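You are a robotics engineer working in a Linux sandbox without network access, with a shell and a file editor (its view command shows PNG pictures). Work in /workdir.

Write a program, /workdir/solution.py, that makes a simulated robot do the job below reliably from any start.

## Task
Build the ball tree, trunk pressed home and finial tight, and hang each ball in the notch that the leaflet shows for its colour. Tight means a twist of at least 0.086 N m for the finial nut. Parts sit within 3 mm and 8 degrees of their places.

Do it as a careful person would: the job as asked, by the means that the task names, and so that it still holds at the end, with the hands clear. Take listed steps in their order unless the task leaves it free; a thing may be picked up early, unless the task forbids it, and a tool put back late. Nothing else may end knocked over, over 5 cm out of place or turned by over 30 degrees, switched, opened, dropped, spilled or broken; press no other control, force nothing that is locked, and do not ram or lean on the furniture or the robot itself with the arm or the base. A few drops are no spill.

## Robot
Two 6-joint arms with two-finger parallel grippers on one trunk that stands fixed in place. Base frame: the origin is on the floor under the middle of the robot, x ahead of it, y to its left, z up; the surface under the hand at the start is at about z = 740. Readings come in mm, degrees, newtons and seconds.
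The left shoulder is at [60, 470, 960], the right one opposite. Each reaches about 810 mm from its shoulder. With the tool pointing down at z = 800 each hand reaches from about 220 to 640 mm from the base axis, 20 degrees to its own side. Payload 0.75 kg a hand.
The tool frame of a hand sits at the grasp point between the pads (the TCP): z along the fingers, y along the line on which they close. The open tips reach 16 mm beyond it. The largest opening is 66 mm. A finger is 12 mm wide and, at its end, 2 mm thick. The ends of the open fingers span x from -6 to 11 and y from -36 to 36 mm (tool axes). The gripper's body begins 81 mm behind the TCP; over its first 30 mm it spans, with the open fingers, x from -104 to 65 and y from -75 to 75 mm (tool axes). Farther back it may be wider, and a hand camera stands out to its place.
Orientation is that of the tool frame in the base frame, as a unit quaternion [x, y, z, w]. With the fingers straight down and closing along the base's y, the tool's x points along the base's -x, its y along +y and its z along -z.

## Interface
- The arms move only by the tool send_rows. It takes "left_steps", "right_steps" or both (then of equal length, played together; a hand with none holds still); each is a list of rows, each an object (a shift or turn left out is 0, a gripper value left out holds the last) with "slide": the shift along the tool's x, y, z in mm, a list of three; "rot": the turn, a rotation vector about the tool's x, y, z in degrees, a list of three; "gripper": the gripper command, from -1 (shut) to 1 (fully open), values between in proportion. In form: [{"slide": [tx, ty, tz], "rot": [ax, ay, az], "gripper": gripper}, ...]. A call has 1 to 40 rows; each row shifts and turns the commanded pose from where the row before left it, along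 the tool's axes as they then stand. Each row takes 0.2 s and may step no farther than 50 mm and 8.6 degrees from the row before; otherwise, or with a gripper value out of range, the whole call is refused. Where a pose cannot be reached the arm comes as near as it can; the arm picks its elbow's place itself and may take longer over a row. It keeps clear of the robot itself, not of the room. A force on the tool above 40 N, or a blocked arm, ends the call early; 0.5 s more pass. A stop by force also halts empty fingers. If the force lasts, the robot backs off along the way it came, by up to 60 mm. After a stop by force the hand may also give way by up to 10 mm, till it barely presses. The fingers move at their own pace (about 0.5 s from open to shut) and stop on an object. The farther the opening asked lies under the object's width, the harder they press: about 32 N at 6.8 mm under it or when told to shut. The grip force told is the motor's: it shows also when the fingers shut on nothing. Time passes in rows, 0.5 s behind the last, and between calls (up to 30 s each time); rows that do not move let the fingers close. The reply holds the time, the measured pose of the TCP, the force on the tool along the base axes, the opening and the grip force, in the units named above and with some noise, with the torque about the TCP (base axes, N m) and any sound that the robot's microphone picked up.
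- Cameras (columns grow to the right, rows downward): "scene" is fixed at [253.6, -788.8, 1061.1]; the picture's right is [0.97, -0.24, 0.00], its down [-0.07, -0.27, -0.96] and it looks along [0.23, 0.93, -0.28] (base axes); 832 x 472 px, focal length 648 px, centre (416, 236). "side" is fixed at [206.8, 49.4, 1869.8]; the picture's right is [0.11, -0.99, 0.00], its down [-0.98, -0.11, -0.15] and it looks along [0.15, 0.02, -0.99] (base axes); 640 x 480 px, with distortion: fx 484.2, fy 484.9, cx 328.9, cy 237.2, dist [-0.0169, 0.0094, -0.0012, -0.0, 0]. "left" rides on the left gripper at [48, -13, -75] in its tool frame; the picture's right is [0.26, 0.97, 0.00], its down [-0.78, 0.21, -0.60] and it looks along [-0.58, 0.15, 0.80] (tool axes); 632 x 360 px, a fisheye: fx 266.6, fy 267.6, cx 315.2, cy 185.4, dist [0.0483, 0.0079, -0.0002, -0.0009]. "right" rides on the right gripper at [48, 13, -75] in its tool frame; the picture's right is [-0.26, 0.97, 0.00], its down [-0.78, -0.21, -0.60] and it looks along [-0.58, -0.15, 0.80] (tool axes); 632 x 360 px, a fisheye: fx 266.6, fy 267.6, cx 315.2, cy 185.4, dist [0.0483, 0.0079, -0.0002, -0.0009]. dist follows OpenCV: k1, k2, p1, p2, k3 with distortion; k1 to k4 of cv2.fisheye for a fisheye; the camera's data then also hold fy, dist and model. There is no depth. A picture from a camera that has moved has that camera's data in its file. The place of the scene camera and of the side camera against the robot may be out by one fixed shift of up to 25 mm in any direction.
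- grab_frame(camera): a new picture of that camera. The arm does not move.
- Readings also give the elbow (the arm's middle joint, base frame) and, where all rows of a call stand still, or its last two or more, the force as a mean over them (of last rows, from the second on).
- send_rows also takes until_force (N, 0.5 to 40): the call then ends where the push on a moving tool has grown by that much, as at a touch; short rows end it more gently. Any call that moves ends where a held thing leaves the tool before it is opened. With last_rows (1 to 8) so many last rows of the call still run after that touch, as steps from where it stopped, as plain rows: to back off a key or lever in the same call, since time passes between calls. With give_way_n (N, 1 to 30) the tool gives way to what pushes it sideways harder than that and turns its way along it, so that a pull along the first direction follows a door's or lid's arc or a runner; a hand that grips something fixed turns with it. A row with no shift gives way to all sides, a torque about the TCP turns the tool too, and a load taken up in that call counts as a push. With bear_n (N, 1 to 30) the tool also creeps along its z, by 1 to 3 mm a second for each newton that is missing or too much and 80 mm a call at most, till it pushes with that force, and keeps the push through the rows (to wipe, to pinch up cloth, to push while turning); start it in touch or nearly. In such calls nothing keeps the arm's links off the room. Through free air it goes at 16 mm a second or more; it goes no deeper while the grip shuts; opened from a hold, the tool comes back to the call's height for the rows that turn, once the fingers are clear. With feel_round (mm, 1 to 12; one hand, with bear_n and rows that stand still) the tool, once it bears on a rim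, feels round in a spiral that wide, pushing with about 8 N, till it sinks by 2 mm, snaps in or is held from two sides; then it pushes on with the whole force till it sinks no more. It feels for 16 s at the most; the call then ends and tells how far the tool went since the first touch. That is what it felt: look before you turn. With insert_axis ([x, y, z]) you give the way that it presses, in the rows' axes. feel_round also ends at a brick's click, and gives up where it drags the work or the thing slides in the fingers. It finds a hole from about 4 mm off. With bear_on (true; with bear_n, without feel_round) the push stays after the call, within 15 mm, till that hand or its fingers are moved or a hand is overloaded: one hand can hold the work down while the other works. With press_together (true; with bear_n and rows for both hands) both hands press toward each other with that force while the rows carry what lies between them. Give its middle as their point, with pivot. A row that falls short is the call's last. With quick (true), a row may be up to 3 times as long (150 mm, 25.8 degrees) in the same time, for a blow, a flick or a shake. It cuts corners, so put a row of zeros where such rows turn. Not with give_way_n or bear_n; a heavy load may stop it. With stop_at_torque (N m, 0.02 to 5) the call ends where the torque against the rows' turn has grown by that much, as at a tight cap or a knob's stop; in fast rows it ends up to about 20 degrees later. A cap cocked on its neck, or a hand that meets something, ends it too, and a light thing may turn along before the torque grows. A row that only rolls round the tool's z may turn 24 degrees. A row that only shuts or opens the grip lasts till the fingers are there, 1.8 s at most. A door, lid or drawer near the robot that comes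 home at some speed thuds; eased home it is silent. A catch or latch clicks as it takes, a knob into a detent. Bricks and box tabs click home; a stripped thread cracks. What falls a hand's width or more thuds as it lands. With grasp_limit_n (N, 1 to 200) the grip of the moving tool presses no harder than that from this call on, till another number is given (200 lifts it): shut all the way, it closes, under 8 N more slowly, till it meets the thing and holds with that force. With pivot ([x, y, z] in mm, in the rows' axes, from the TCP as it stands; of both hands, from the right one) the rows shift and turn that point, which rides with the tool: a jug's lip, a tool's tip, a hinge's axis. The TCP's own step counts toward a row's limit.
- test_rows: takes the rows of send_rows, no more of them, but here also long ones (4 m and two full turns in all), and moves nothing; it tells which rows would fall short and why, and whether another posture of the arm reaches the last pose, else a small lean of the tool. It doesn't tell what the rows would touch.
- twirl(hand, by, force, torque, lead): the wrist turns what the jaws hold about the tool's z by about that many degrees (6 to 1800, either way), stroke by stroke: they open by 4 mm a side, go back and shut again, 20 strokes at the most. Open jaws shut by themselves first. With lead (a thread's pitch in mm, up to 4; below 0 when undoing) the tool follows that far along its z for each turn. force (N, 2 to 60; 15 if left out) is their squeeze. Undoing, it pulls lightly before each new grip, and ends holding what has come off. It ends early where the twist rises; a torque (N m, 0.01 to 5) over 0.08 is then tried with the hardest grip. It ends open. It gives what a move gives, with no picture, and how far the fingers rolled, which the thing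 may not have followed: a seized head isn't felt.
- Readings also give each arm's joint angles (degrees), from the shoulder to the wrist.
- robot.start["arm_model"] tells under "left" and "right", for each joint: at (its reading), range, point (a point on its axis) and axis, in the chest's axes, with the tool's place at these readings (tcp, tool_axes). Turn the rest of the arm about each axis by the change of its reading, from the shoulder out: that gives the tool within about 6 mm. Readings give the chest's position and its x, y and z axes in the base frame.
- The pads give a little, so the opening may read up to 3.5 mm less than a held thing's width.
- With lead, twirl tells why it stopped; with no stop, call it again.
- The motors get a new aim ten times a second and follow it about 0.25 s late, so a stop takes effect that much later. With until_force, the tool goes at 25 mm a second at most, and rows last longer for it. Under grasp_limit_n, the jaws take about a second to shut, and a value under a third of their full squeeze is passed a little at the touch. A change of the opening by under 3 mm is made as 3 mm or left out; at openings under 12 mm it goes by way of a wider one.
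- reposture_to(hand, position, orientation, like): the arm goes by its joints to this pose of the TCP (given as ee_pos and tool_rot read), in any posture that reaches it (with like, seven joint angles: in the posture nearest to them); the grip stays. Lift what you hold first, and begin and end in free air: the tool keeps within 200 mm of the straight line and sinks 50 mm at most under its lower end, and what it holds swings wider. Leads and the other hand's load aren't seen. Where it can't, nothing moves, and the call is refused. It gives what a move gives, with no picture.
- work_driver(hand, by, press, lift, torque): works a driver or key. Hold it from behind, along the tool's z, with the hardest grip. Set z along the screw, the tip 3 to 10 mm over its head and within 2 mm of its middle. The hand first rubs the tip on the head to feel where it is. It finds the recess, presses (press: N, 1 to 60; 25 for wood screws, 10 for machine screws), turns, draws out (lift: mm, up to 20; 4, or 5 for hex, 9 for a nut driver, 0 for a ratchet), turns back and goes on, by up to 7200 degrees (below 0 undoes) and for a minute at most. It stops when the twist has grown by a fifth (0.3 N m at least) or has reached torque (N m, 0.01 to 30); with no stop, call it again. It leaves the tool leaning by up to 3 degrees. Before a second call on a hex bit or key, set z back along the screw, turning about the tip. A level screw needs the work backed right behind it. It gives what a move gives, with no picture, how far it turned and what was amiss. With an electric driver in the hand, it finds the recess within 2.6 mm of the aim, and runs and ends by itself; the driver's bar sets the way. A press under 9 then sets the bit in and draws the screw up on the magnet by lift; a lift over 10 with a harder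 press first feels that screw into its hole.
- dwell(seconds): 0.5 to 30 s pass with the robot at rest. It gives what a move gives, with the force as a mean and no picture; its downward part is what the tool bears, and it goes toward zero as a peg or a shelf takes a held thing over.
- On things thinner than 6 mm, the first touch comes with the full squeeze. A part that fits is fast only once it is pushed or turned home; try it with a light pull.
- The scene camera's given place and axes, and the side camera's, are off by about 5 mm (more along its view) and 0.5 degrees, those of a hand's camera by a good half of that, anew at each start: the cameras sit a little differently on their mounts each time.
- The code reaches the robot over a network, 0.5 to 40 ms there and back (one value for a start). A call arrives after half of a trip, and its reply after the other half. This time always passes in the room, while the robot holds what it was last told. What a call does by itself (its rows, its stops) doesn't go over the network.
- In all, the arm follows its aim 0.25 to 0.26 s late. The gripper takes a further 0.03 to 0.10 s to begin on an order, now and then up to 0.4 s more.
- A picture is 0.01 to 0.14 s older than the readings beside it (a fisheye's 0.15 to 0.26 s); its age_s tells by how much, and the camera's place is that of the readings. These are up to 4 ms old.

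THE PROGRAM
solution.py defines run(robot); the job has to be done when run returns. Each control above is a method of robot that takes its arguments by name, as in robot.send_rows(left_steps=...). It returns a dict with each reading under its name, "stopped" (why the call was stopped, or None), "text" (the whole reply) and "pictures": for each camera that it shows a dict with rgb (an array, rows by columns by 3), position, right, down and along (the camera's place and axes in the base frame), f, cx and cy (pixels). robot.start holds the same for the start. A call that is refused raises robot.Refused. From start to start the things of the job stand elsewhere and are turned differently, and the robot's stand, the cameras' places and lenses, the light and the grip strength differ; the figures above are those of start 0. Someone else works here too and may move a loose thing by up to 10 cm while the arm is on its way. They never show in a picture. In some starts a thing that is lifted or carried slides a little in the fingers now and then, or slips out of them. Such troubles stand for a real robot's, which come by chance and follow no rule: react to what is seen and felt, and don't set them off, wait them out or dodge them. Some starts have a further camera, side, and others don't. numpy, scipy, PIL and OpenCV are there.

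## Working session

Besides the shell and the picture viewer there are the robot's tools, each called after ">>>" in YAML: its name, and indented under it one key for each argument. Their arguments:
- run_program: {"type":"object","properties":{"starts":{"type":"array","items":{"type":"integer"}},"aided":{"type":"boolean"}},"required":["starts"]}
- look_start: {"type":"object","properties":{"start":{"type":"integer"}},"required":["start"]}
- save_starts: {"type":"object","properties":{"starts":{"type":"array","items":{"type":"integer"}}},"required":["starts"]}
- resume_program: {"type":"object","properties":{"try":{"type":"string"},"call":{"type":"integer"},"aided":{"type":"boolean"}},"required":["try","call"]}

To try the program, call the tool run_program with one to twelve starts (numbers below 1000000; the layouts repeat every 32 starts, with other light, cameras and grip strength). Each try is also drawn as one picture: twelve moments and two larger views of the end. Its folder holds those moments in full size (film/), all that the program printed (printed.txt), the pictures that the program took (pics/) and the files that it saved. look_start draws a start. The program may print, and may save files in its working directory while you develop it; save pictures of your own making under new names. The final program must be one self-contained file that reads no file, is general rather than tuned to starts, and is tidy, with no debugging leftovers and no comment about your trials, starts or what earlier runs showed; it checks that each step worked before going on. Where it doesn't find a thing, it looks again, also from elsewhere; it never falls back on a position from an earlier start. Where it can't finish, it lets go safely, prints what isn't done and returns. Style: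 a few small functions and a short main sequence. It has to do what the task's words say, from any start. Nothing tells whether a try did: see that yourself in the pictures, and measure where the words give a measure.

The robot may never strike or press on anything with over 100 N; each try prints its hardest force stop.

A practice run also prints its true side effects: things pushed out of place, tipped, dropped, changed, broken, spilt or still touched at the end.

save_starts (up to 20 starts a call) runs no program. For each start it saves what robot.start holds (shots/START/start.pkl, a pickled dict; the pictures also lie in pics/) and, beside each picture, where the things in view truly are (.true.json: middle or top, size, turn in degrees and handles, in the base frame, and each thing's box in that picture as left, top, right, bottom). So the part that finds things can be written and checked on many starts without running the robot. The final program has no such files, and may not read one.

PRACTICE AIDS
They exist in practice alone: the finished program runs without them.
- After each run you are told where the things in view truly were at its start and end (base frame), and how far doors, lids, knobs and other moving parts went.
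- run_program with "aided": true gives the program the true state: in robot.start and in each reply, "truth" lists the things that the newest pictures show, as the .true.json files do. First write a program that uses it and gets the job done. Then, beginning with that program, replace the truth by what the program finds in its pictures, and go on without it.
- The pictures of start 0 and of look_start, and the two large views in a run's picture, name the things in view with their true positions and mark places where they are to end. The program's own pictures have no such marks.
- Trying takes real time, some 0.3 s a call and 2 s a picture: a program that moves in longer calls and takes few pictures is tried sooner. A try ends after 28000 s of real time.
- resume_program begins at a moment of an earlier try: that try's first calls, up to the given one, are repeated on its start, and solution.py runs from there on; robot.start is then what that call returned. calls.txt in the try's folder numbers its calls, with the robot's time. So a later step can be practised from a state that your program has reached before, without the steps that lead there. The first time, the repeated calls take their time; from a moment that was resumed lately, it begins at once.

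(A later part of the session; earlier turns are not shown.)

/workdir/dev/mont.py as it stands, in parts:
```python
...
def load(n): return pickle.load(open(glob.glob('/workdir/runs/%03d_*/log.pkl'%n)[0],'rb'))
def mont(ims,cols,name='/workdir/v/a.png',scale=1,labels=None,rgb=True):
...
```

```bash
cd /workdir; ls; ls dev runs; cat dev/kin.py; cat dev/cam.py
```

```text
dev
pics
runs
shots
solution.py
start0
truth0.json
v
dev:
__pycache__
a1.py
a10.py
a11.py
a2.py
a3.py
a4.py
a5.py
a6.py
a7.py
a8.py
a9.py
cam.py
fit.py
hand.py
kin.py
mont.py
shape.py

runs:
003_start5
004_start0
005_start0
006_start0
007_start0
007_start1
007_start2
007_start4
008_start2
import numpy as np
from scipy.spatial.transform import Rotation as Rot
def rv(v): return Rot.from_rotvec(np.radians(v)).as_matrix()
def vr(R): return np.degrees(Rot.from_matrix(R).as_rotvec())
def Rx(a): return rv([a,0,0])
def Ry(a): return rv([0,a,0])
def Rz(a): return rv([0,0,a])
SG={'left':np.array([-1,1,1,-1,1,-1.]),'right':np.ones(6)}
SH={'left':np.array([60,470,960.]),'right':np.array([60,-470,960.])}
UX,UZ,FL,TL=59.55,300.,300.,200.
def jq(r,h):
    return np.delete(np.array(r[h+'_joint angles']),2)*SG[h]
def fk(q,h):
    R=Rz(q[0])@Ry(q[1]); p=SH[h]+R@[UX,0,UZ]
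    R=R@Ry(q[2]); p=p+R@[0,0,FL]
    R=R@Rz(q[3])@Ry(q[4])@Rz(q[5])
    return p+R[:,2]*TL,R
def ik(p,R,h,near=None):
    w=p-R[:,2]*TL-SH[h]; q1=np.degrees(np.arctan2(w[1],w[0])); r=np.hypot(w[0],w[1]); d=np.linalg.norm(w)
    U=np.hypot(UX,UZ); off=np.degrees(np.arctan2(UX,UZ))
    c=(d*d-U*U-FL*FL)/(2*U*FL)
    if abs(c)>1: return None
    b=np.degrees(np.arccos(c)); q3=b+off
    q2=np.degrees(np.arctan2(r,w[2]))-np.degrees(np.arctan2(FL*np.sin(np.radians(b)),U+FL*c))-off
    M=(Rz(q1)@Ry(q2+q3)).T@R
    q5=np.degrees(np.arccos(np.clip(M[2,2],-1,1))); q4=np.degrees(np.arctan2(M[1,2],M[0,2])); q6=np.degrees(np.arctan2(M[2,1],-M[2,0]))
    a=np.array([q1,q2,q3,q4,q5,q6]); w=lambda x:(x+180)%360-180
    b=np.array([q1,q2,q3,w(q4+180),-q5,w(q6+180)])
    if near is None: return a
    return a if np.abs(a-near).sum()<np.abs(b-near).sum() else b
def pose(r,h):
    return np.array(r[h+'_ee_pos']), Rot.from_quat(r[h+'_tool_rot']).as_matrix()
def rows_to(p0,R0,p1,R1,step=40,ang=8):
    v=vr(R0.T@R1)
    n=int(max(1,np.ceil(np.linalg.norm(p1-p0)/step),np.ceil(np.linalg.norm(v)/ang)))
    rows=[];R=R0
    for i in range(n):
        rows.append({'slide':(R.T@(p1-p0)/n).tolist(),'rot':(v/n).tolist()})
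        R=R@rv(v/n)
    return rows
D=np.diag([-1.,1,-1])
def ori(yaw,tilt=0,roll=0):
    return Rz(yaw)@Ry(-tilt)@D@Rz(roll)
CAMP={'left':np.array([48,-13,-75.]),'right':np.array([48,13,-75.])}
def aim(h,target,R,d,v=(-.42,0,.9)):
    v=np.array(v,float); v[1]=-CAMP[h][1]/90; v/=np.linalg.norm(v)
    return np.array(target,float)-R@(CAMP[h]+v*d)
class Ex:
    def __init__(s,robot):
        s.robot=robot; s.r=robot.start; s.cmd={h:pose(s.r,h) for h in SH}; s.log=[]
    def go(s,h,p,R,step=40,hold=1,grip=None,**k):
        p=np.array(p,float)
        if ik(p,R,h) is None: print('unreach',p); return False
        rows=rows_to(*s.cmd[h],p,R,step)+[{} for _ in range(hold)]
        if grip is not None: rows[0]['gripper']=grip
        s.r=s.robot.send_rows(**{h+'_steps':rows},**k); s.cmd[h]=(p,R)
        if s.r['stopped']: print('stopped',s.r['stopped'])
        s.log.append(dict(s.r,cmd=dict(s.cmd),hand=h,tag='go'))
        return True
    def look(s,c,tag=''):
        g=s.robot.grab_frame(camera=c)
        s.log.append(dict(s.r,cmd=dict(s.cmd),pic=g['pictures'][c],cam=c,tag=tag,truth=g.get('truth')))
    def save(s):
        import pickle; pickle.dump(s.log,open('log.pkl','wb'))
import numpy as np,cv2
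from kin import *
class Cam:
    def __init__(s,p):
        s.rgb=p['rgb']; s.p=np.array(p['position'],float)
        u,_,v=np.linalg.svd(np.array([p['right'],p['down'],p['along']]).T); s.R=u@v
        s.f=np.array([p['f'],p.get('fy',p['f'])]); s.c=np.array([p['cx'],p['cy']]); s.k=np.array(p.get('dist',np.zeros(5))); s.fish=p.get('model')=='fisheye'
    def px(s,X):
        x,y,z=np.moveaxis(X,-1,0); k=s.k
        if s.fish:
            r=np.hypot(x,y)+1e-9; t=np.arctan2(r,z); t2=t*t
            g=t*(1+t2*(k[0]+t2*(k[1]+t2*(k[2]+t2*k[3]))))/r
            u,v=x*g,y*g
        else:
            x,y=x/z,y/z; r2=x*x+y*y; g=1+r2*(k[0]+r2*(k[1]+r2*k[4]))
            u=x*g+2*k[2]*x*y+k[3]*(r2+2*x*x); v=y*g+k[2]*(r2+2*y*y)+2*k[3]*x*y
        return np.stack([u,v],-1)*s.f+s.c
    def proj(s,X): return s.px((np.asarray(X,float)-s.p)@s.R)
    def rayc(s,uv):
        m=(np.asarray(uv,float)-s.c)/s.f; k=s.k
        if s.fish:
            d=np.linalg.norm(m,axis=-1,keepdims=True)+1e-9; t=d.copy()
            for _ in range(8): t2=t*t; t=d/(1+t2*(k[0]+t2*(k[1]+t2*(k[2]+t2*k[3]))))
            return np.concatenate([m/d*np.sin(t),np.cos(t)],-1)
        X=np.concatenate([m,np.ones_like(m[...,:1])],-1)
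        for _ in range(5): X[...,:2]+=m-(s.px(X)-s.c)/s.f
        return X/np.linalg.norm(X,axis=-1,keepdims=True)
    def ray(s,uv): return s.rayc(uv)@s.R.T
    def onz(s,uv,z):
        d=s.ray(uv); return s.p+d*((z-s.p[2])/d[...,2:])
```

```bash
cd /workdir; cat dev/fit.py; cat dev/hand.py; cat dev/mont.py; cat solution.py
```

```text
import numpy as np,cv2
from kin import *; from cam import *
def unit(v):
    v=np.asarray(v,float); return v/(np.linalg.norm(v,axis=-1,keepdims=True)+1e-12)
YUV=np.array([[1/3,1/3,1/3],[1,0,-1],[-.5,1,-.5]],np.float32)
class View(Cam):
    def __init__(s,pic):
        Cam.__init__(s,pic)
        s.yuv=cv2.GaussianBlur(s.rgb.astype(np.float32),(0,0),.6)@YUV.T
        b=cv2.GaussianBlur(s.rgb.astype(np.float32),(0,0),1.2)
        dark=((b.max(2)<75)&(np.ptp(b,axis=2)<18)).astype(np.uint8)
        n,lab,st,_=cv2.connectedComponentsWithStats(dark)
        s.hid=cv2.dilate((dark*(st[lab,4]>1500)).astype(np.uint8),np.ones((5,5),np.uint8)).astype(np.float32)
    def at(s,img,uv,out=0):
        sh=uv.shape[:-1]; uv=uv.reshape(-1,2).astype(np.float32); n=len(uv); k=-n%256
        uv=np.concatenate([uv,np.zeros((k,2),np.float32)]).reshape(-1,256,2)
        return cv2.remap(img,uv,None,cv2.INTER_LINEAR,borderMode=cv2.BORDER_CONSTANT,borderValue=out).reshape(n+k,-1)[:n].reshape(sh+img.shape[2:])
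# contour rows: point(3), tangent(3), outward(3), kind
WOOD,HOLE,ANY=0,1,2
def rows(P,T,N,kind):
    return np.c_[P,np.broadcast_to(T,P.shape),np.broadcast_to(N,P.shape),np.full(len(P),kind)]
def line(a,b,out,kind,step=3):
    a,b=np.array(a,float),np.array(b,float); n=max(2,int(np.linalg.norm(b-a)/step))
    return rows(a+(b-a)*((np.arange(n)+1)/(n+1))[:,None],unit(b-a),np.array(out,float),kind)
def circle(c,r,kind,sign=1,n=24):
    t=np.arange(n)*2*np.pi/n; N=np.c_[np.cos(t),np.sin(t),0*t]
    return rows(N*r+c,np.cross([0,0,1],N),sign*N,kind)
def square(z,half,kind,sign=1,step=2):
    e=line([half,-half,z],[half,half,z],[sign,0,0],kind,step)
    return np.concatenate([moved(e,Rz(a)) for a in (0,90,180,270)])
def moved(C,R,p=0):
    return np.c_[C[:,:3]@R.T+p,C[:,3:6]@R.T,C[:,6:9]@R.T,C[:,9]]
def box(lo,hi,eye,kind=WOOD,step=4):
    b=np.array([lo,hi],float); seen=np.array([eye<b[0],eye>b[1]]); out=[]
    for k in range(3):
        i,j=(k+1)%3,(k+2)%3
        for u in (0,1):
            for v in (0,1):
                if seen[u,i]!=seen[v,j]:
                    a=b[0].copy(); a[i]=b[u,i]; a[j]=b[v,j]; c=a.copy(); c[k]=b[1,k]
                    o=np.zeros(3); o[i]=2*u-1; o[j]=2*v-1
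                    out.append(line(a,c,o,kind,step))
    return np.concatenate(out)
def lathe(prof,eye,kind=WOOD,n=48,step=3):
    """silhouette of a convex solid of revolution, profile (r,z) from the bottom up"""
    prof=np.array([(0,prof[0][1]),*prof,(0,prof[-1][1])],float); d=np.diff(prof,axis=0); nr=unit(np.c_[d[:,1],-d[:,0]])
    t=np.arange(n)*2*np.pi/n; E=np.c_[np.cos(t),np.sin(t),0*t]; Z=np.array([0,0,1.]); out=[]
    seen=nr[:,:1]*(E@eye-prof[:-1,:1])+nr[:,1:]*(eye[2]-prof[:-1,1:])>0
    for i in range(1,len(prof)-1):
        m=seen[i-1]!=seen[i]; a=nr[i-1]+nr[i]
        out.append(rows(E[m]*prof[i,0]+Z*prof[i,1],np.cross(Z,E[m]),E[m]*a[0]+Z*a[1],kind))
    rho=np.hypot(*eye[:2]); az=np.arctan2(eye[1],eye[0])
    for i in range(1,len(d)-1):
        c=(prof[i,0]-nr[i,1]*(eye[2]-prof[i,1])/(nr[i,0]+1e-9))/rho
        if abs(c)<1:
            for s in (-1,1):
                a=az+s*np.arccos(c); e=np.array([np.cos(a),np.sin(a),0])
                out.append(line(e*prof[i,0]+Z*prof[i,1],e*prof[i+1,0]+Z*prof[i+1,1],e*nr[i,0]+Z*nr[i,1],kind,step))
    return np.concatenate(out)
def edges(v,C,reach):
    """C in world. returns normals, found pixel, weight, visible"""
    P=C[:,:3]; u=v.proj(P); m=np.cross(C[:,3:6],P-v.p); m=unit(m*np.sign((m*C[:,6:9]).sum(1))[:,None])
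    t=unit(v.proj(P+.2*C[:,3:6])-u); n=np.c_[t[:,1],-t[:,0]]; n*=np.sign(((v.proj(P+.2*m)-u)*n).sum(1))[:,None]
    s=np.arange(-reach-1.5,reach+1.6,.5); uv=u[:,None]+n[:,None]*s[:,None]
    pr=sum(v.at(v.yuv,uv+t[:,None]*k) for k in (-1,0,1))/3
    g=(pr[:,:-4]-pr[:,4:])/(pr[:,:,:1].mean(1,keepdims=True)+15); s=s[2:-2]
    mag=np.sqrt(g[...,0]**2+g[...,1]**2+2*g[...,2]**2); k=C[:,9:10]
    sc=np.where(k==WOOD,np.maximum(g[...,1],0)+.15*mag,np.where(k==HOLE,np.maximum(g[...,0],0),mag))
    hid=v.at(v.hid,uv[:,2:-2],1)>.1
    peak=np.zeros(sc.shape,bool); peak[:,1:-1]=(sc[:,1:-1]>=sc[:,:-2])&(sc[:,1:-1]>sc[:,2:])
    val=np.where(peak&~hid,np.minimum(sc,.35)+.1*sc,0)*(1-.5*(s/(reach+.5))**2)
    i=np.clip(val.argmax(1),1,len(s)-2); r=np.arange(len(i))
    a,b,c=sc[r,i-1],sc[r,i],sc[r,i+1]
    off=s[i]+.5*np.clip(.5*(a-c)/(a-2*b+c-1e-9),-.5,.5)
    vis=~hid[:,len(s)//2]
    return n,u+n*off[:,None],np.clip((b-.04)/.16,0,1)*(val[r,i]>0)*vis,vis
def fit(v,model,p,R,sig,reaches=(8,5,3,2,2),draw=None):
    """sig: prior (6) world translation mm, rotation deg"""
    x=np.zeros(6); W=np.diag(1/np.array(sig,float)**2)
    for reach in reaches:
        p1,R1=p+x[:3],rv(x[3:])@R
        C=moved(model(R1.T@(v.p-p1)),R1); n,u,w,vis=edges(v,np.c_[C[:,:3]+p1,C[:,3:]],reach)
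        P=C[:,:3]; u0=v.proj(P+p1); G=np.stack([((v.proj(P+p1+.1*e)-u0)*n).sum(1)/.1 for e in np.eye(3)],1)
        J=np.c_[G,np.cross(P,G)*np.pi/180]; e=((u-u0)*n).sum(1); dx=np.zeros(6)
        for sc in (reach/2,reach/3,reach/4,reach/4):
            r=e-J@dx; ww=w/(1+(r/sc)**2)**2/max(.5,sc)**2
            H=J.T@(J*ww[:,None]); dx=np.linalg.solve(H+W,J.T@(ww*e)-W@x)
        x+=dx
    r=e-J@dx; good=(abs(r)<1)*w
    return dict(p=p+x[:3],R=rv(x[3:])@R,score=good.sum()/max(vis.sum(),1),seen=vis.mean(),H=H,u=u,n=n,w=ww,r=r,P=(P@R1),C=C)
def overlay(v,items,scale=3,crop=None):
    im=cv2.resize(v.rgb,None,fx=scale,fy=scale,interpolation=cv2.INTER_CUBIC); U=[]
    for model,p,R in items:
        C=model(R.T@(v.p-p)); uv=v.proj(C[:,:3]@R.T+p); U.append(uv)
        for u in uv: cv2.circle(im,tuple(np.round(((u+.5)*scale-.5)*8).astype(int).clip(-99999,99999).tolist()),6,(255,0,255),-1,cv2.LINE_AA,3)
    if crop:
        U=np.concatenate(U); lo=np.maximum(U.min(0)-crop,0); hi=U.max(0)+crop; a=(lo*scale).astype(int); b=(hi*scale).astype(int); im=im[a[1]:b[1],a[0]:b[0]]
    return im
def board(eye,a=68,b=36,r=10.8):
    return np.concatenate([box([-135,-66,-20],[135,66,0],eye,step=6)]+[circle([x*a,y*b,0],r,HOLE,-1,16) for x in(-1.5,-.5,.5,1.5) for y in(-1,1)])
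def base(eye,h=7.2,pad=5,ch=3):
    return np.concatenate([lathe([(70,-28+pad),(70,-ch),(70-ch,0)],eye,n=96),square(0,h,HOLE,-1)])
from fit import *
import pickle,time
CP={'right':np.array([48.65,12.47,-74.24]),'left':np.array([48.65,-12.47,-74.24])}
_r=np.array([[-0.2551, 0.9669, -0.0004], [-0.7754, -0.2048, -0.5973], [-0.5776, -0.1521, 0.802]])
CR={'right':Rot.from_matrix(_r.T).as_matrix(),'left':Rot.from_matrix((np.diag([-1,1,1])@_r@np.diag([1,-1,1])).T).as_matrix()}
class Logged:
    def __init__(s,robot):
        s._r=robot; s.start=robot.start; s.Refused=robot.Refused; s._f=open('log.pk','wb'); s.n=0; s._w('start',{},robot.start)
    def _w(s,name,k,r):
        r=dict(r); r['pictures']={c:dict(p,rgb=cv2.imencode('.png',p['rgb'])[1]) for c,p in r['pictures'].items()}
        pickle.dump((name,k,r),s._f); s._f.flush()
    def note(s,**k): pickle.dump(('note',k,{}),s._f)
    def __getattr__(s,name):
        def call(**k):
            r=getattr(s._r,name)(**k); s.n+=1; s._w(name,k,r); return r
        return call
def loadlog(path):
    import glob
    if isinstance(path,int): path=glob.glob('/workdir/runs/%03d_*/log.pk'%path)[0]
    out=[]
    with open(path,'rb') as f:
        while True:
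            try: n,k,r=pickle.load(f)
            except EOFError: return out
            for p in r.get('pictures',{}).values(): p['rgb']=cv2.imdecode(p['rgb'],1)
            out.append((n,k,r))
class Hand:
    def __init__(s,robot,h):
        s.robot,s.h=robot,h; s.dq=np.zeros(6); s.mount=np.zeros(6)
        s.band=np.array([.4,.7,.4,.25,.2,.35]); s.lag=np.zeros(6)
        s.read(robot.start); s.cmd=pose(s.r,h)
    def read(s,r):
        s.r=r; q=ik(*pose(r,s.h),s.h,jq(r,s.h)); s.q=q if q is not None else jq(r,s.h); s.p,s.R=fk(s.q+s.dq,s.h); s.width=r[s.h+'_grip_width']; s.F=np.array(r[s.h+'_contact_force'])
    def send(s,poses,grip=None,**k):
        rows=[]; a=s.cmd
        for b in poses: rows+=rows_to(*a,*b,48,8.3); a=b
        if grip is not None: rows[0]['gripper']=grip
        for i in range(0,len(rows),40):
            r=s.robot.send_rows(**{s.h+'_steps':rows[i:i+40]},**k); s.read(r); s.cmd=a
            if r['stopped']:
                print('stopped',r['stopped']); s.cmd=pose(r,s.h); return False
        return True
    def track(s,Q,grip=None,relax=True,**k):
        """Q: joint readings to pass through"""
        q=s.q; way=np.zeros(6); out=[]
        for t in Q:
            d=t-q; way=np.where(abs(d)>.03,np.sign(d),way); q=t
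            out.append(fk(t+s.lag+way*s.band,s.h))
        q0=s.q; out.append(out[-1])
        if relax: out+=[out[-1],fk(q+s.lag,s.h)]
        ok=s.send(out,grip,**k); s.err=s.q-q
        if ok: s.lag-=np.clip(s.err,-2,2)*np.where(abs(s.q-q0)>.1,.8,.5)
        return ok
    def joints(s,p,R):
        q=ik(np.array(p,float),R,s.h,None)
        return None if q is None else q-s.dq
    def line(s,p,R,step=30,**k):
        p=np.array(p,float); v=vr(R@s.R.T); n=int(max(1,np.linalg.norm(p-s.p)/step,np.linalg.norm(v)/7))+1
        Q=[s.joints(s.p+(p-s.p)*t,rv(v*t)@s.R) for t in np.arange(1,n+1)/n]
        return s.track(Q,**k)
    def swing(s,p,R,**k):
        q=s.joints(p,R)
        if q is None: print('unreach',p); return False
        n=int(max(abs(q-s.q)/[4,4,4,7,7,7]))+1
        return s.track([s.q+(q-s.q)*t for t in np.arange(1,n+1)/n],**k)
    def look(s,cam=None):
        pic=s.robot.grab_frame(camera=cam or s.h)['pictures'][cam or s.h]
        return handview(pic,s.h,s.dq,s.mount,s.q) if cam is None else View(pic)
def place_cam(v,dq,mount):
    v.tp,v.tR=fk(v.q+dq,v.h); v.p=v.tp+v.tR@(CP[v.h]+mount[:3]); v.R=v.tR@rv(mount[3:])@CR[v.h]
def handview(pic,h,dq=np.zeros(6),mount=np.zeros(6),near=None):
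    v=View(pic); R=v.R@CR[h].T; v.h=h; v.q=ik(v.p-R@CP[h],R,h,near); place_cam(v,dq,mount); return v
import cv2,numpy as np,pickle,glob
def load(n): return pickle.load(open(glob.glob('/workdir/runs/%03d_*/log.pkl'%n)[0],'rb'))
def mont(ims,cols,name='/workdir/v/a.png',scale=1,labels=None,rgb=True):
    out=[]
    for i,im in enumerate(ims):
        im=np.ascontiguousarray(im[...,::-1] if rgb else im)
        if scale!=1: im=cv2.resize(im,None,fx=scale,fy=scale,interpolation=cv2.INTER_AREA if scale<1 else cv2.INTER_CUBIC)
        else: im=im.copy()
        cv2.putText(im,str(labels[i] if labels else i),(3,14),0,.5,(0,255,255),1)
        out.append(im)
    H=max(o.shape[0] for o in out); W=max(o.shape[1] for o in out)
    out=[cv2.copyMakeBorder(o,0,H-o.shape[0],0,W-o.shape[1],0) for o in out]
    while len(out)%cols: out.append(np.zeros_like(out[0]))
    cv2.imwrite(name,np.vstack([np.hstack(out[i:i+cols]) for i in range(0,len(out),cols)]))
import sys; sys.path.insert(0,'/workdir/dev')
from hand import *
def run(robot):
    robot=Logged(robot); T={}
    for t in robot.start['truth']: T.setdefault(t['name'],[]).append(np.array(t['centre']))
    H={h:Hand(robot,h) for h in SH}; h='left'; x=H[h]
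    H['right'].swing([300,-450,1050],ori(0))
    b=T['tree base'][0]; az=np.degrees(np.arctan2(*(b-SH[h])[1::-1]))
    R=ori(az,0,0); p=aim(h,b,R,200); x.swing(p,R); x.track([x.joints(p,R)]); rng=np.random.default_rng(0)
    q0=ik(*x.cmd,h)
    for i in range(24):
        q=q0+rng.uniform(-1,1,6)*[.9,1.3,.9,.7,.7,.7]; a=ik(*x.cmd,h); n=1 if i<12 else 5
        x.send([fk(a+(q-a)*t/n,h) for t in range(1,n+1)]); robot.note(qc=q); x.look()
        x.read(robot.dwell(seconds=1)); x.look()
        if i%4==0: x.read(robot.dwell(seconds=5)); x.look()
```

View /workdir/start0/pics/000_scene.png

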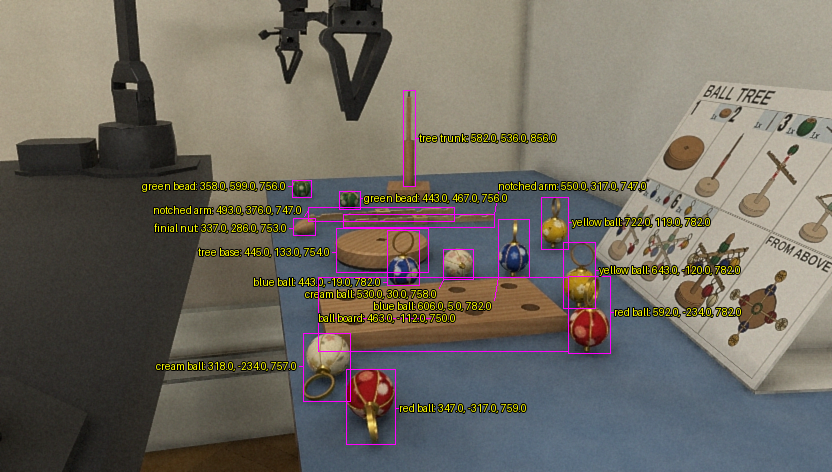

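View /workdir/start0/pics/000_side.png

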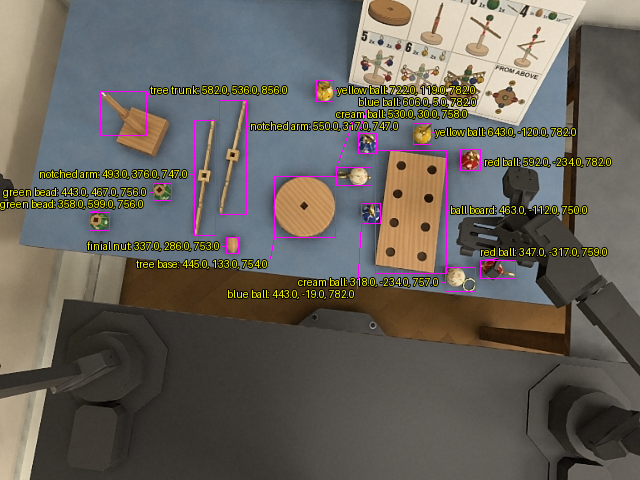

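```bash
cd /workdir; cat dev/shape.py; cat dev/a8.py; python - <<'E'
import sys; sys.path.insert(0,'dev')
from mont import *
L=load(6)
P=[l for l in L if 'pic' in l]
print([(i,l['tag']) for i,l in enumerate(P)])
sel=[l for l in P if l['tag'] in('trunk','bead','arm','nut','ball')]
mont([l['pic']['rgb'] for l in sel],5,scale=.6,labels=[str(P.index(l)) if False else l['tag'] for l in sel])
E
```

```text
from mont import *; from fit import *
np.set_printoptions(suppress=True,precision=2,linewidth=200)
CP={'right':np.array([48.65,12.47,-74.24]),'left':np.array([48.65,-12.47,-74.24])}
_r=np.array([[-0.2551, 0.9669, -0.0004], [-0.7754, -0.2048, -0.5973], [-0.5776, -0.1521, 0.802]])
CR={'right':Rot.from_matrix(_r.T).as_matrix(),'left':Rot.from_matrix((np.diag([-1,1,1])@_r@np.diag([1,-1,1])).T).as_matrix()}
def view(l,dq=np.zeros(6)):
    h=l['cam']; v=View(l['pic']); R=v.R@CR[h].T; v.q=ik(v.p-R@CP[h],R,h,jq(l,h)); p,R=fk(v.q+dq,h); v.p=p+R@CP[h]; v.R=R@CR[h]; v.tp,v.tR=p,R
    return v
def shapefit(obs,model,par,free,sig=[5,5,5,2,2,2],its=3,rng=1.,reaches=(3,2,2)):
    """obs: list of [view,p,R]; coordinate search of the shape"""
    def cost(par):
        t=0
        for o in obs:
            f=fit(o[0],lambda e:model(e,**par),o[1],o[2],sig,reaches); o.append(f)
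            t+=np.sum(np.minimum(f['w'],1)*np.exp(-f['r']**2/.5))/len(f['r'])
        return t/len(obs)
    for it in range(its):
        for k in free:
            vals=par[k]+np.array([-1,-.5,0,.5,1])*rng/2**it; c=[cost(dict(par,**{k:v})) for v in vals]; par[k]=float(vals[np.argmax(c)])
        c=cost(par)
        for o in obs: o[1],o[2]=o[-1]['p'],o[-1]['R']; del o[3:]
    print(par,round(c,3)); return par
from a6 import *
import fit as F
base2=lambda e:base(e,7.2,4,3)
for run in ['007_start0','007_start1','007_start2','007_start4']:
    for h in SH:
        V,model,p0,R0=obs(run,h); x=np.zeros(36); model=base2 if h=='left' else model
        if h=='left': V=V[:13]
        def cam(v,x):
            p,R=fk(v.q+x[:6],h); R=rv(x[18:21])@R@rv(x[21:24]); p=p+x[24:27]; v.p=p+R@(CP[h]+x[6:9]); v.R=R@rv(x[9:12])@CR[h]
        for it,mode in enumerate([0,0,0,1,2,3]):
            p,R=p0+x[12:15],Rz(x[17])@R0
            if it<3:
              O=[]
              for v in V:
                cam(v,x); f=fit(v,model,p,R,[9,9,5,3,3,3] if it==0 else [3,3,3,1,1,1],(24,16,10,6,3,2) if it==0 else (6,3,2,2))
                if f['score']>.7: O.append((v,f))
            def res(x):
                out=[]
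                for v,f in O:
                    cam(v,x); m=f['w']>.3; e=((v.proj(f['P'][m]@(Rz(x[17])@R0).T+p0+x[12:15])-f['u'][m])*f['n'][m]).sum(1); out.append(e/np.sqrt(len(e))*3)
                res.e=np.array([np.linalg.norm(o)/3 for o in out])
                return np.concatenate(out+[x[:6]/(3 if mode in (0,1) else .3),x[6:9]/3,x[9:12]/.3,x[12:15]/.4,x[15:18]/.4,x[18:24]/(4 if mode in (1,2) else 1e-3),x[24:27]/(5 if mode in (1,2) else 1e-3),x[27:]])
            if mode==3: continue
            x=least_squares(res,x,x_scale='jac').x; res(x)
            if it>=2: print(run,h,mode,'rms %.2f'%np.sqrt(np.mean(res.e**2)),x[:6],x[6:12],*([x[18:27]] if mode else []))
[(0, 'board'), (1, 'board'), (2, 'board'), (3, 'board'), (4, 'board'), (5, 'board'), (6, 'board'), (7, 'board'), (8, 'board'), (9, 'board'), (10, 'board'), (11, 'board'), (12, 'board'), (13, 'board'), (14, 'board'), (15, 'board'), (16, 'board'), (17, 'board'), (18, 'board'), (19, 'board'), (20, 'board'), (21, 'board'), (22, 'board'), (23, 'trunk'), (24, 'trunk'), (25, 'trunk'), (26, 'trunk'), (27, 'trunk'), (28, 'bead'), (29, 'bead'), (30, 'arm'), (31, 'arm'), (32, 'arm'), (33, 'arm'), (34, 'nut'), (35, 'nut'), (36, 'nut'), (37, 'base'), (38, 'ball'), (39, 'ball')]
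```

View /workdir/v/a.png

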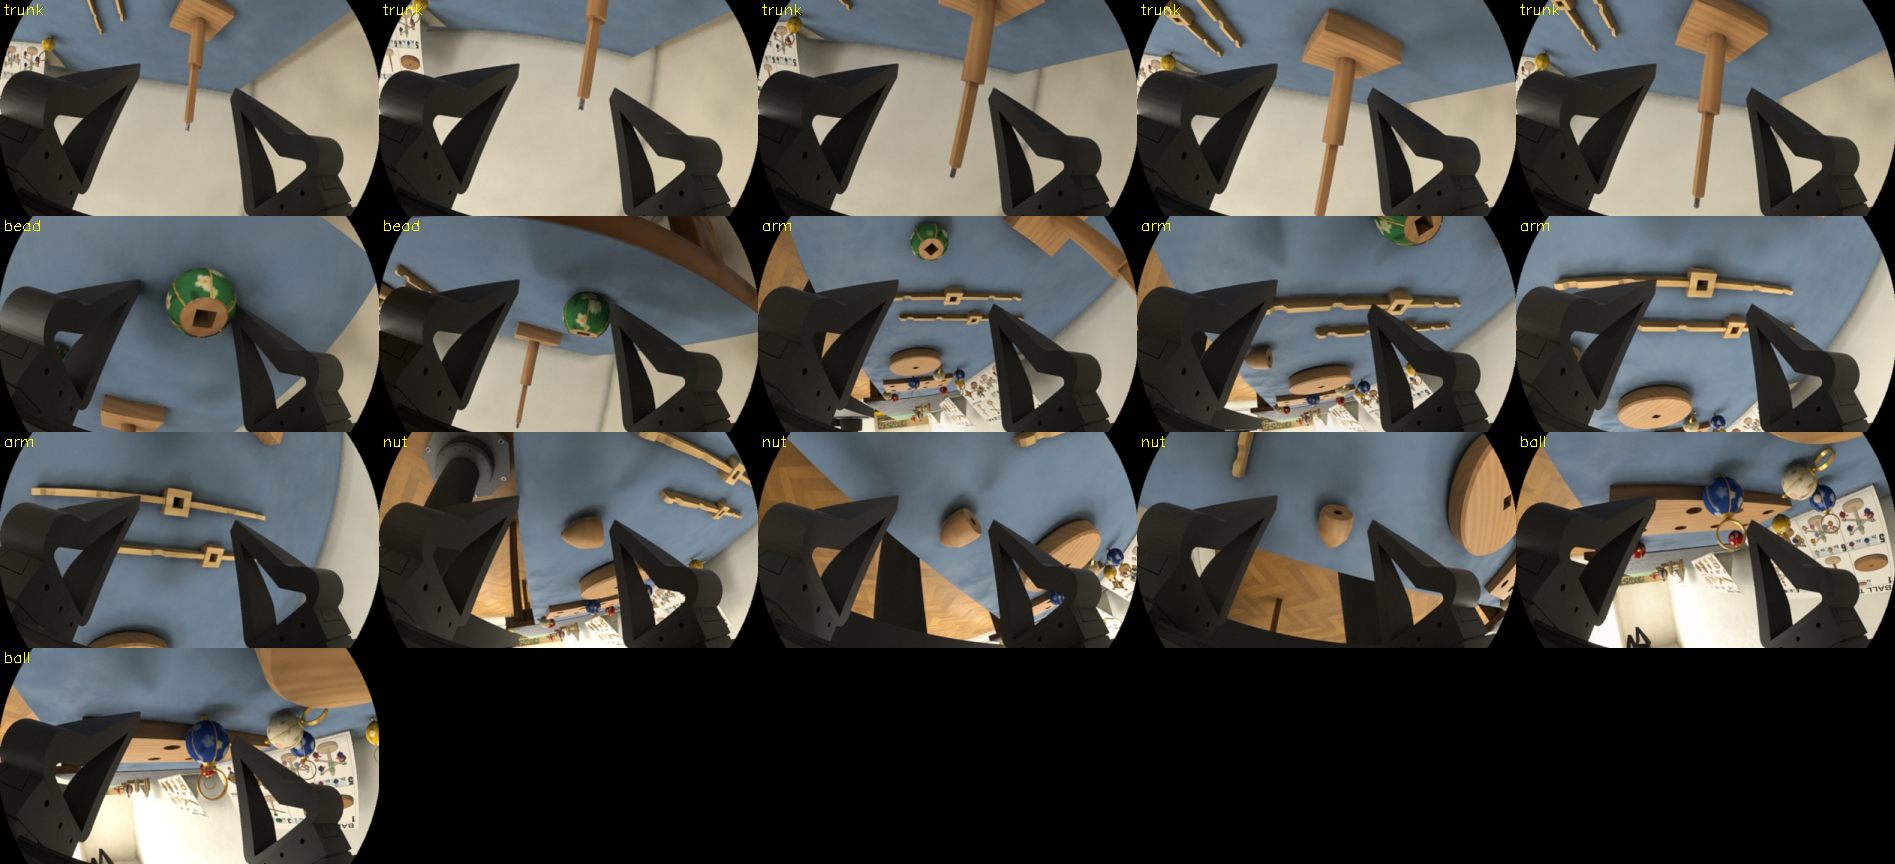

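```bash
cd /workdir; python - <<'E'
import sys,json,pickle; sys.path.insert(0,'dev')
from mont import *; from cam import *
T=json.load(open('truth0.json'))
print(type(T), (list(T.keys()) if isinstance(T,dict) else len(T)))
t=T['0'] if isinstance(T,dict) else T[0]
for x in t: print(x)
E
ls shots/0 shots/0/pics
```

```text
<class 'dict'> ['0', '1', '2', '3', '4', '5', '6', '7', '8', '9', '10', '11', '12', '13', '14', '15', '16', '17', '18', '19', '20', '21', '22', '23', '24', '25', '26', '27', '28', '29', '30', '31']
{'name': 'tree base', 'centre': [445.0, 133.0, 754.0], 'size': [140.0, 140.0, 28.0], 'yaw': 52.0, 'tilt': 0, 'foot_top_z': [740.0, 768.0], 'box': [496, 1, 599, 125]}
{'name': 'notched arm', 'centre': [550.0, 317.0, 747.0], 'size': [280.0, 26.0, 14.0], 'yaw': -4.0, 'tilt': 0, 'foot_top_z': [740.0, 754.0], 'box': [576, 15, 637, 138]}
{'name': 'green bead', 'centre': [358.0, 599.0, 756.0], 'size': [41.0, 41.0, 32.0], 'yaw': 0.0, 'tilt': 0, 'foot_top_z': [740.0, 772.0]}
{'name': 'red ball', 'centre': [347.0, -317.0, 759.0], 'size': [42.0, 42.0, 84.0], 'yaw': -9.0, 'tilt': 98, 'foot_top_z': [730.0, 789.0], 'box': [199, 63, 263, 103]}
{'name': 'red ball', 'centre': [592.0, -234.0, 782.0], 'size': [42.0, 42.0, 84.0], 'yaw': 126.0, 'tilt': 0, 'foot_top_z': [740.0, 824.0], 'box': [335, 203, 362, 245]}
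{'name': 'cream ball', 'centre': [530.0, 30.0, 758.0], 'size': [42.0, 42.0, 84.0], 'yaw': 6.0, 'tilt': 101, 'foot_top_z': [721.0, 796.0], 'box': [489, 122, 521, 132]}
{'name': 'cream ball', 'centre': [318.0, -234.0, 757.0], 'size': [42.0, 42.0, 84.0], 'yaw': -145.0, 'tilt': 109, 'foot_top_z': [719.0, 794.0], 'box': [251, 18, 321, 57]}
{'name': 'notched arm', 'centre': [493.0, 376.0, 747.0], 'size': [280.0, 26.0, 14.0], 'yaw': 0.0, 'tilt': 0, 'foot_top_z': [740.0, 754.0], 'box': [604, 60, 637, 135]}
{'name': 'green bead', 'centre': [443.0, 467.0, 756.0], 'size': [41.0, 41.0, 32.0], 'yaw': 140.0, 'tilt': 0, 'foot_top_z': [740.0, 772.0]}
{'name': 'blue ball', 'centre': [443.0, -19.0, 782.0], 'size': [42.0, 42.0, 84.0], 'yaw': -77.0, 'tilt': 0, 'foot_top_z': [740.0, 824.0], 'box': [458, 71, 502, 113]}
{'name': 'blue ball', 'centre': [606.0, 5.0, 782.0], 'size': [42.0, 42.0, 84.0], 'yaw': 157.0, 'tilt': 0, 'foot_top_z': [740.0, 824.0]}
{'name': 'yellow ball', 'centre': [722.0, 119.0, 782.0], 'size': [42.0, 42.0, 84.0], 'yaw': -9.0, 'tilt': 0, 'foot_top_z': [740.0, 824.0], 'box': [521, 216, 550, 235]}
{'name': 'yellow ball', 'centre': [643.0, -120.0, 782.0], 'size': [42.0, 42.0, 84.0], 'yaw': -139.0, 'tilt': 0, 'foot_top_z': [740.0, 824.0], 'box': [407, 207, 438, 248]}
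{'name': 'tree trunk', 'centre': [582.0, 536.0, 856.0], 'size': [24.0, 24.0, 219.0], 'yaw': -104.0, 'tilt': 0, 'foot_top_z': [746.0, 965.0]}
{'name': 'finial nut', 'centre': [337.0, 286.0, 753.0], 'size': [27.0, 27.0, 35.0], 'yaw': -167.0, 'tilt': 98, 'foot_top_z': [737.0, 769.0]}
{'name': 'ball board', 'centre': [463.0, -112.0, 750.0], 'size': [132.0, 270.0, 20.0], 'yaw': -92.0, 'tilt': 0, 'foot_top_z': [740.0, 760.0], 'box': [335, -8, 464, 206]}
shots/0:
pics
start.pkl

shots/0/pics:
000_left.json
000_left.png
000_left.true.json
000_right.json
000_right.png
000_right.true.json
000_scene.json
000_scene.png
000_scene.true.json
000_side.json
000_side.png
000_side.true.json
```

```bash
cd /workdir; python - <<'E'
import sys,json,pickle; sys.path.insert(0,'dev')
from mont import *
ims=[cv2.imread('shots/%d/pics/000_side.png'%s) for s in range(32)]
mont(ims[:16],4,scale=.75,rgb=False)
mont(ims[16:],4,scale=.75,rgb=False,name='v/b.png',labels=list(range(16,32)))
E
```

```text
(no output)
```

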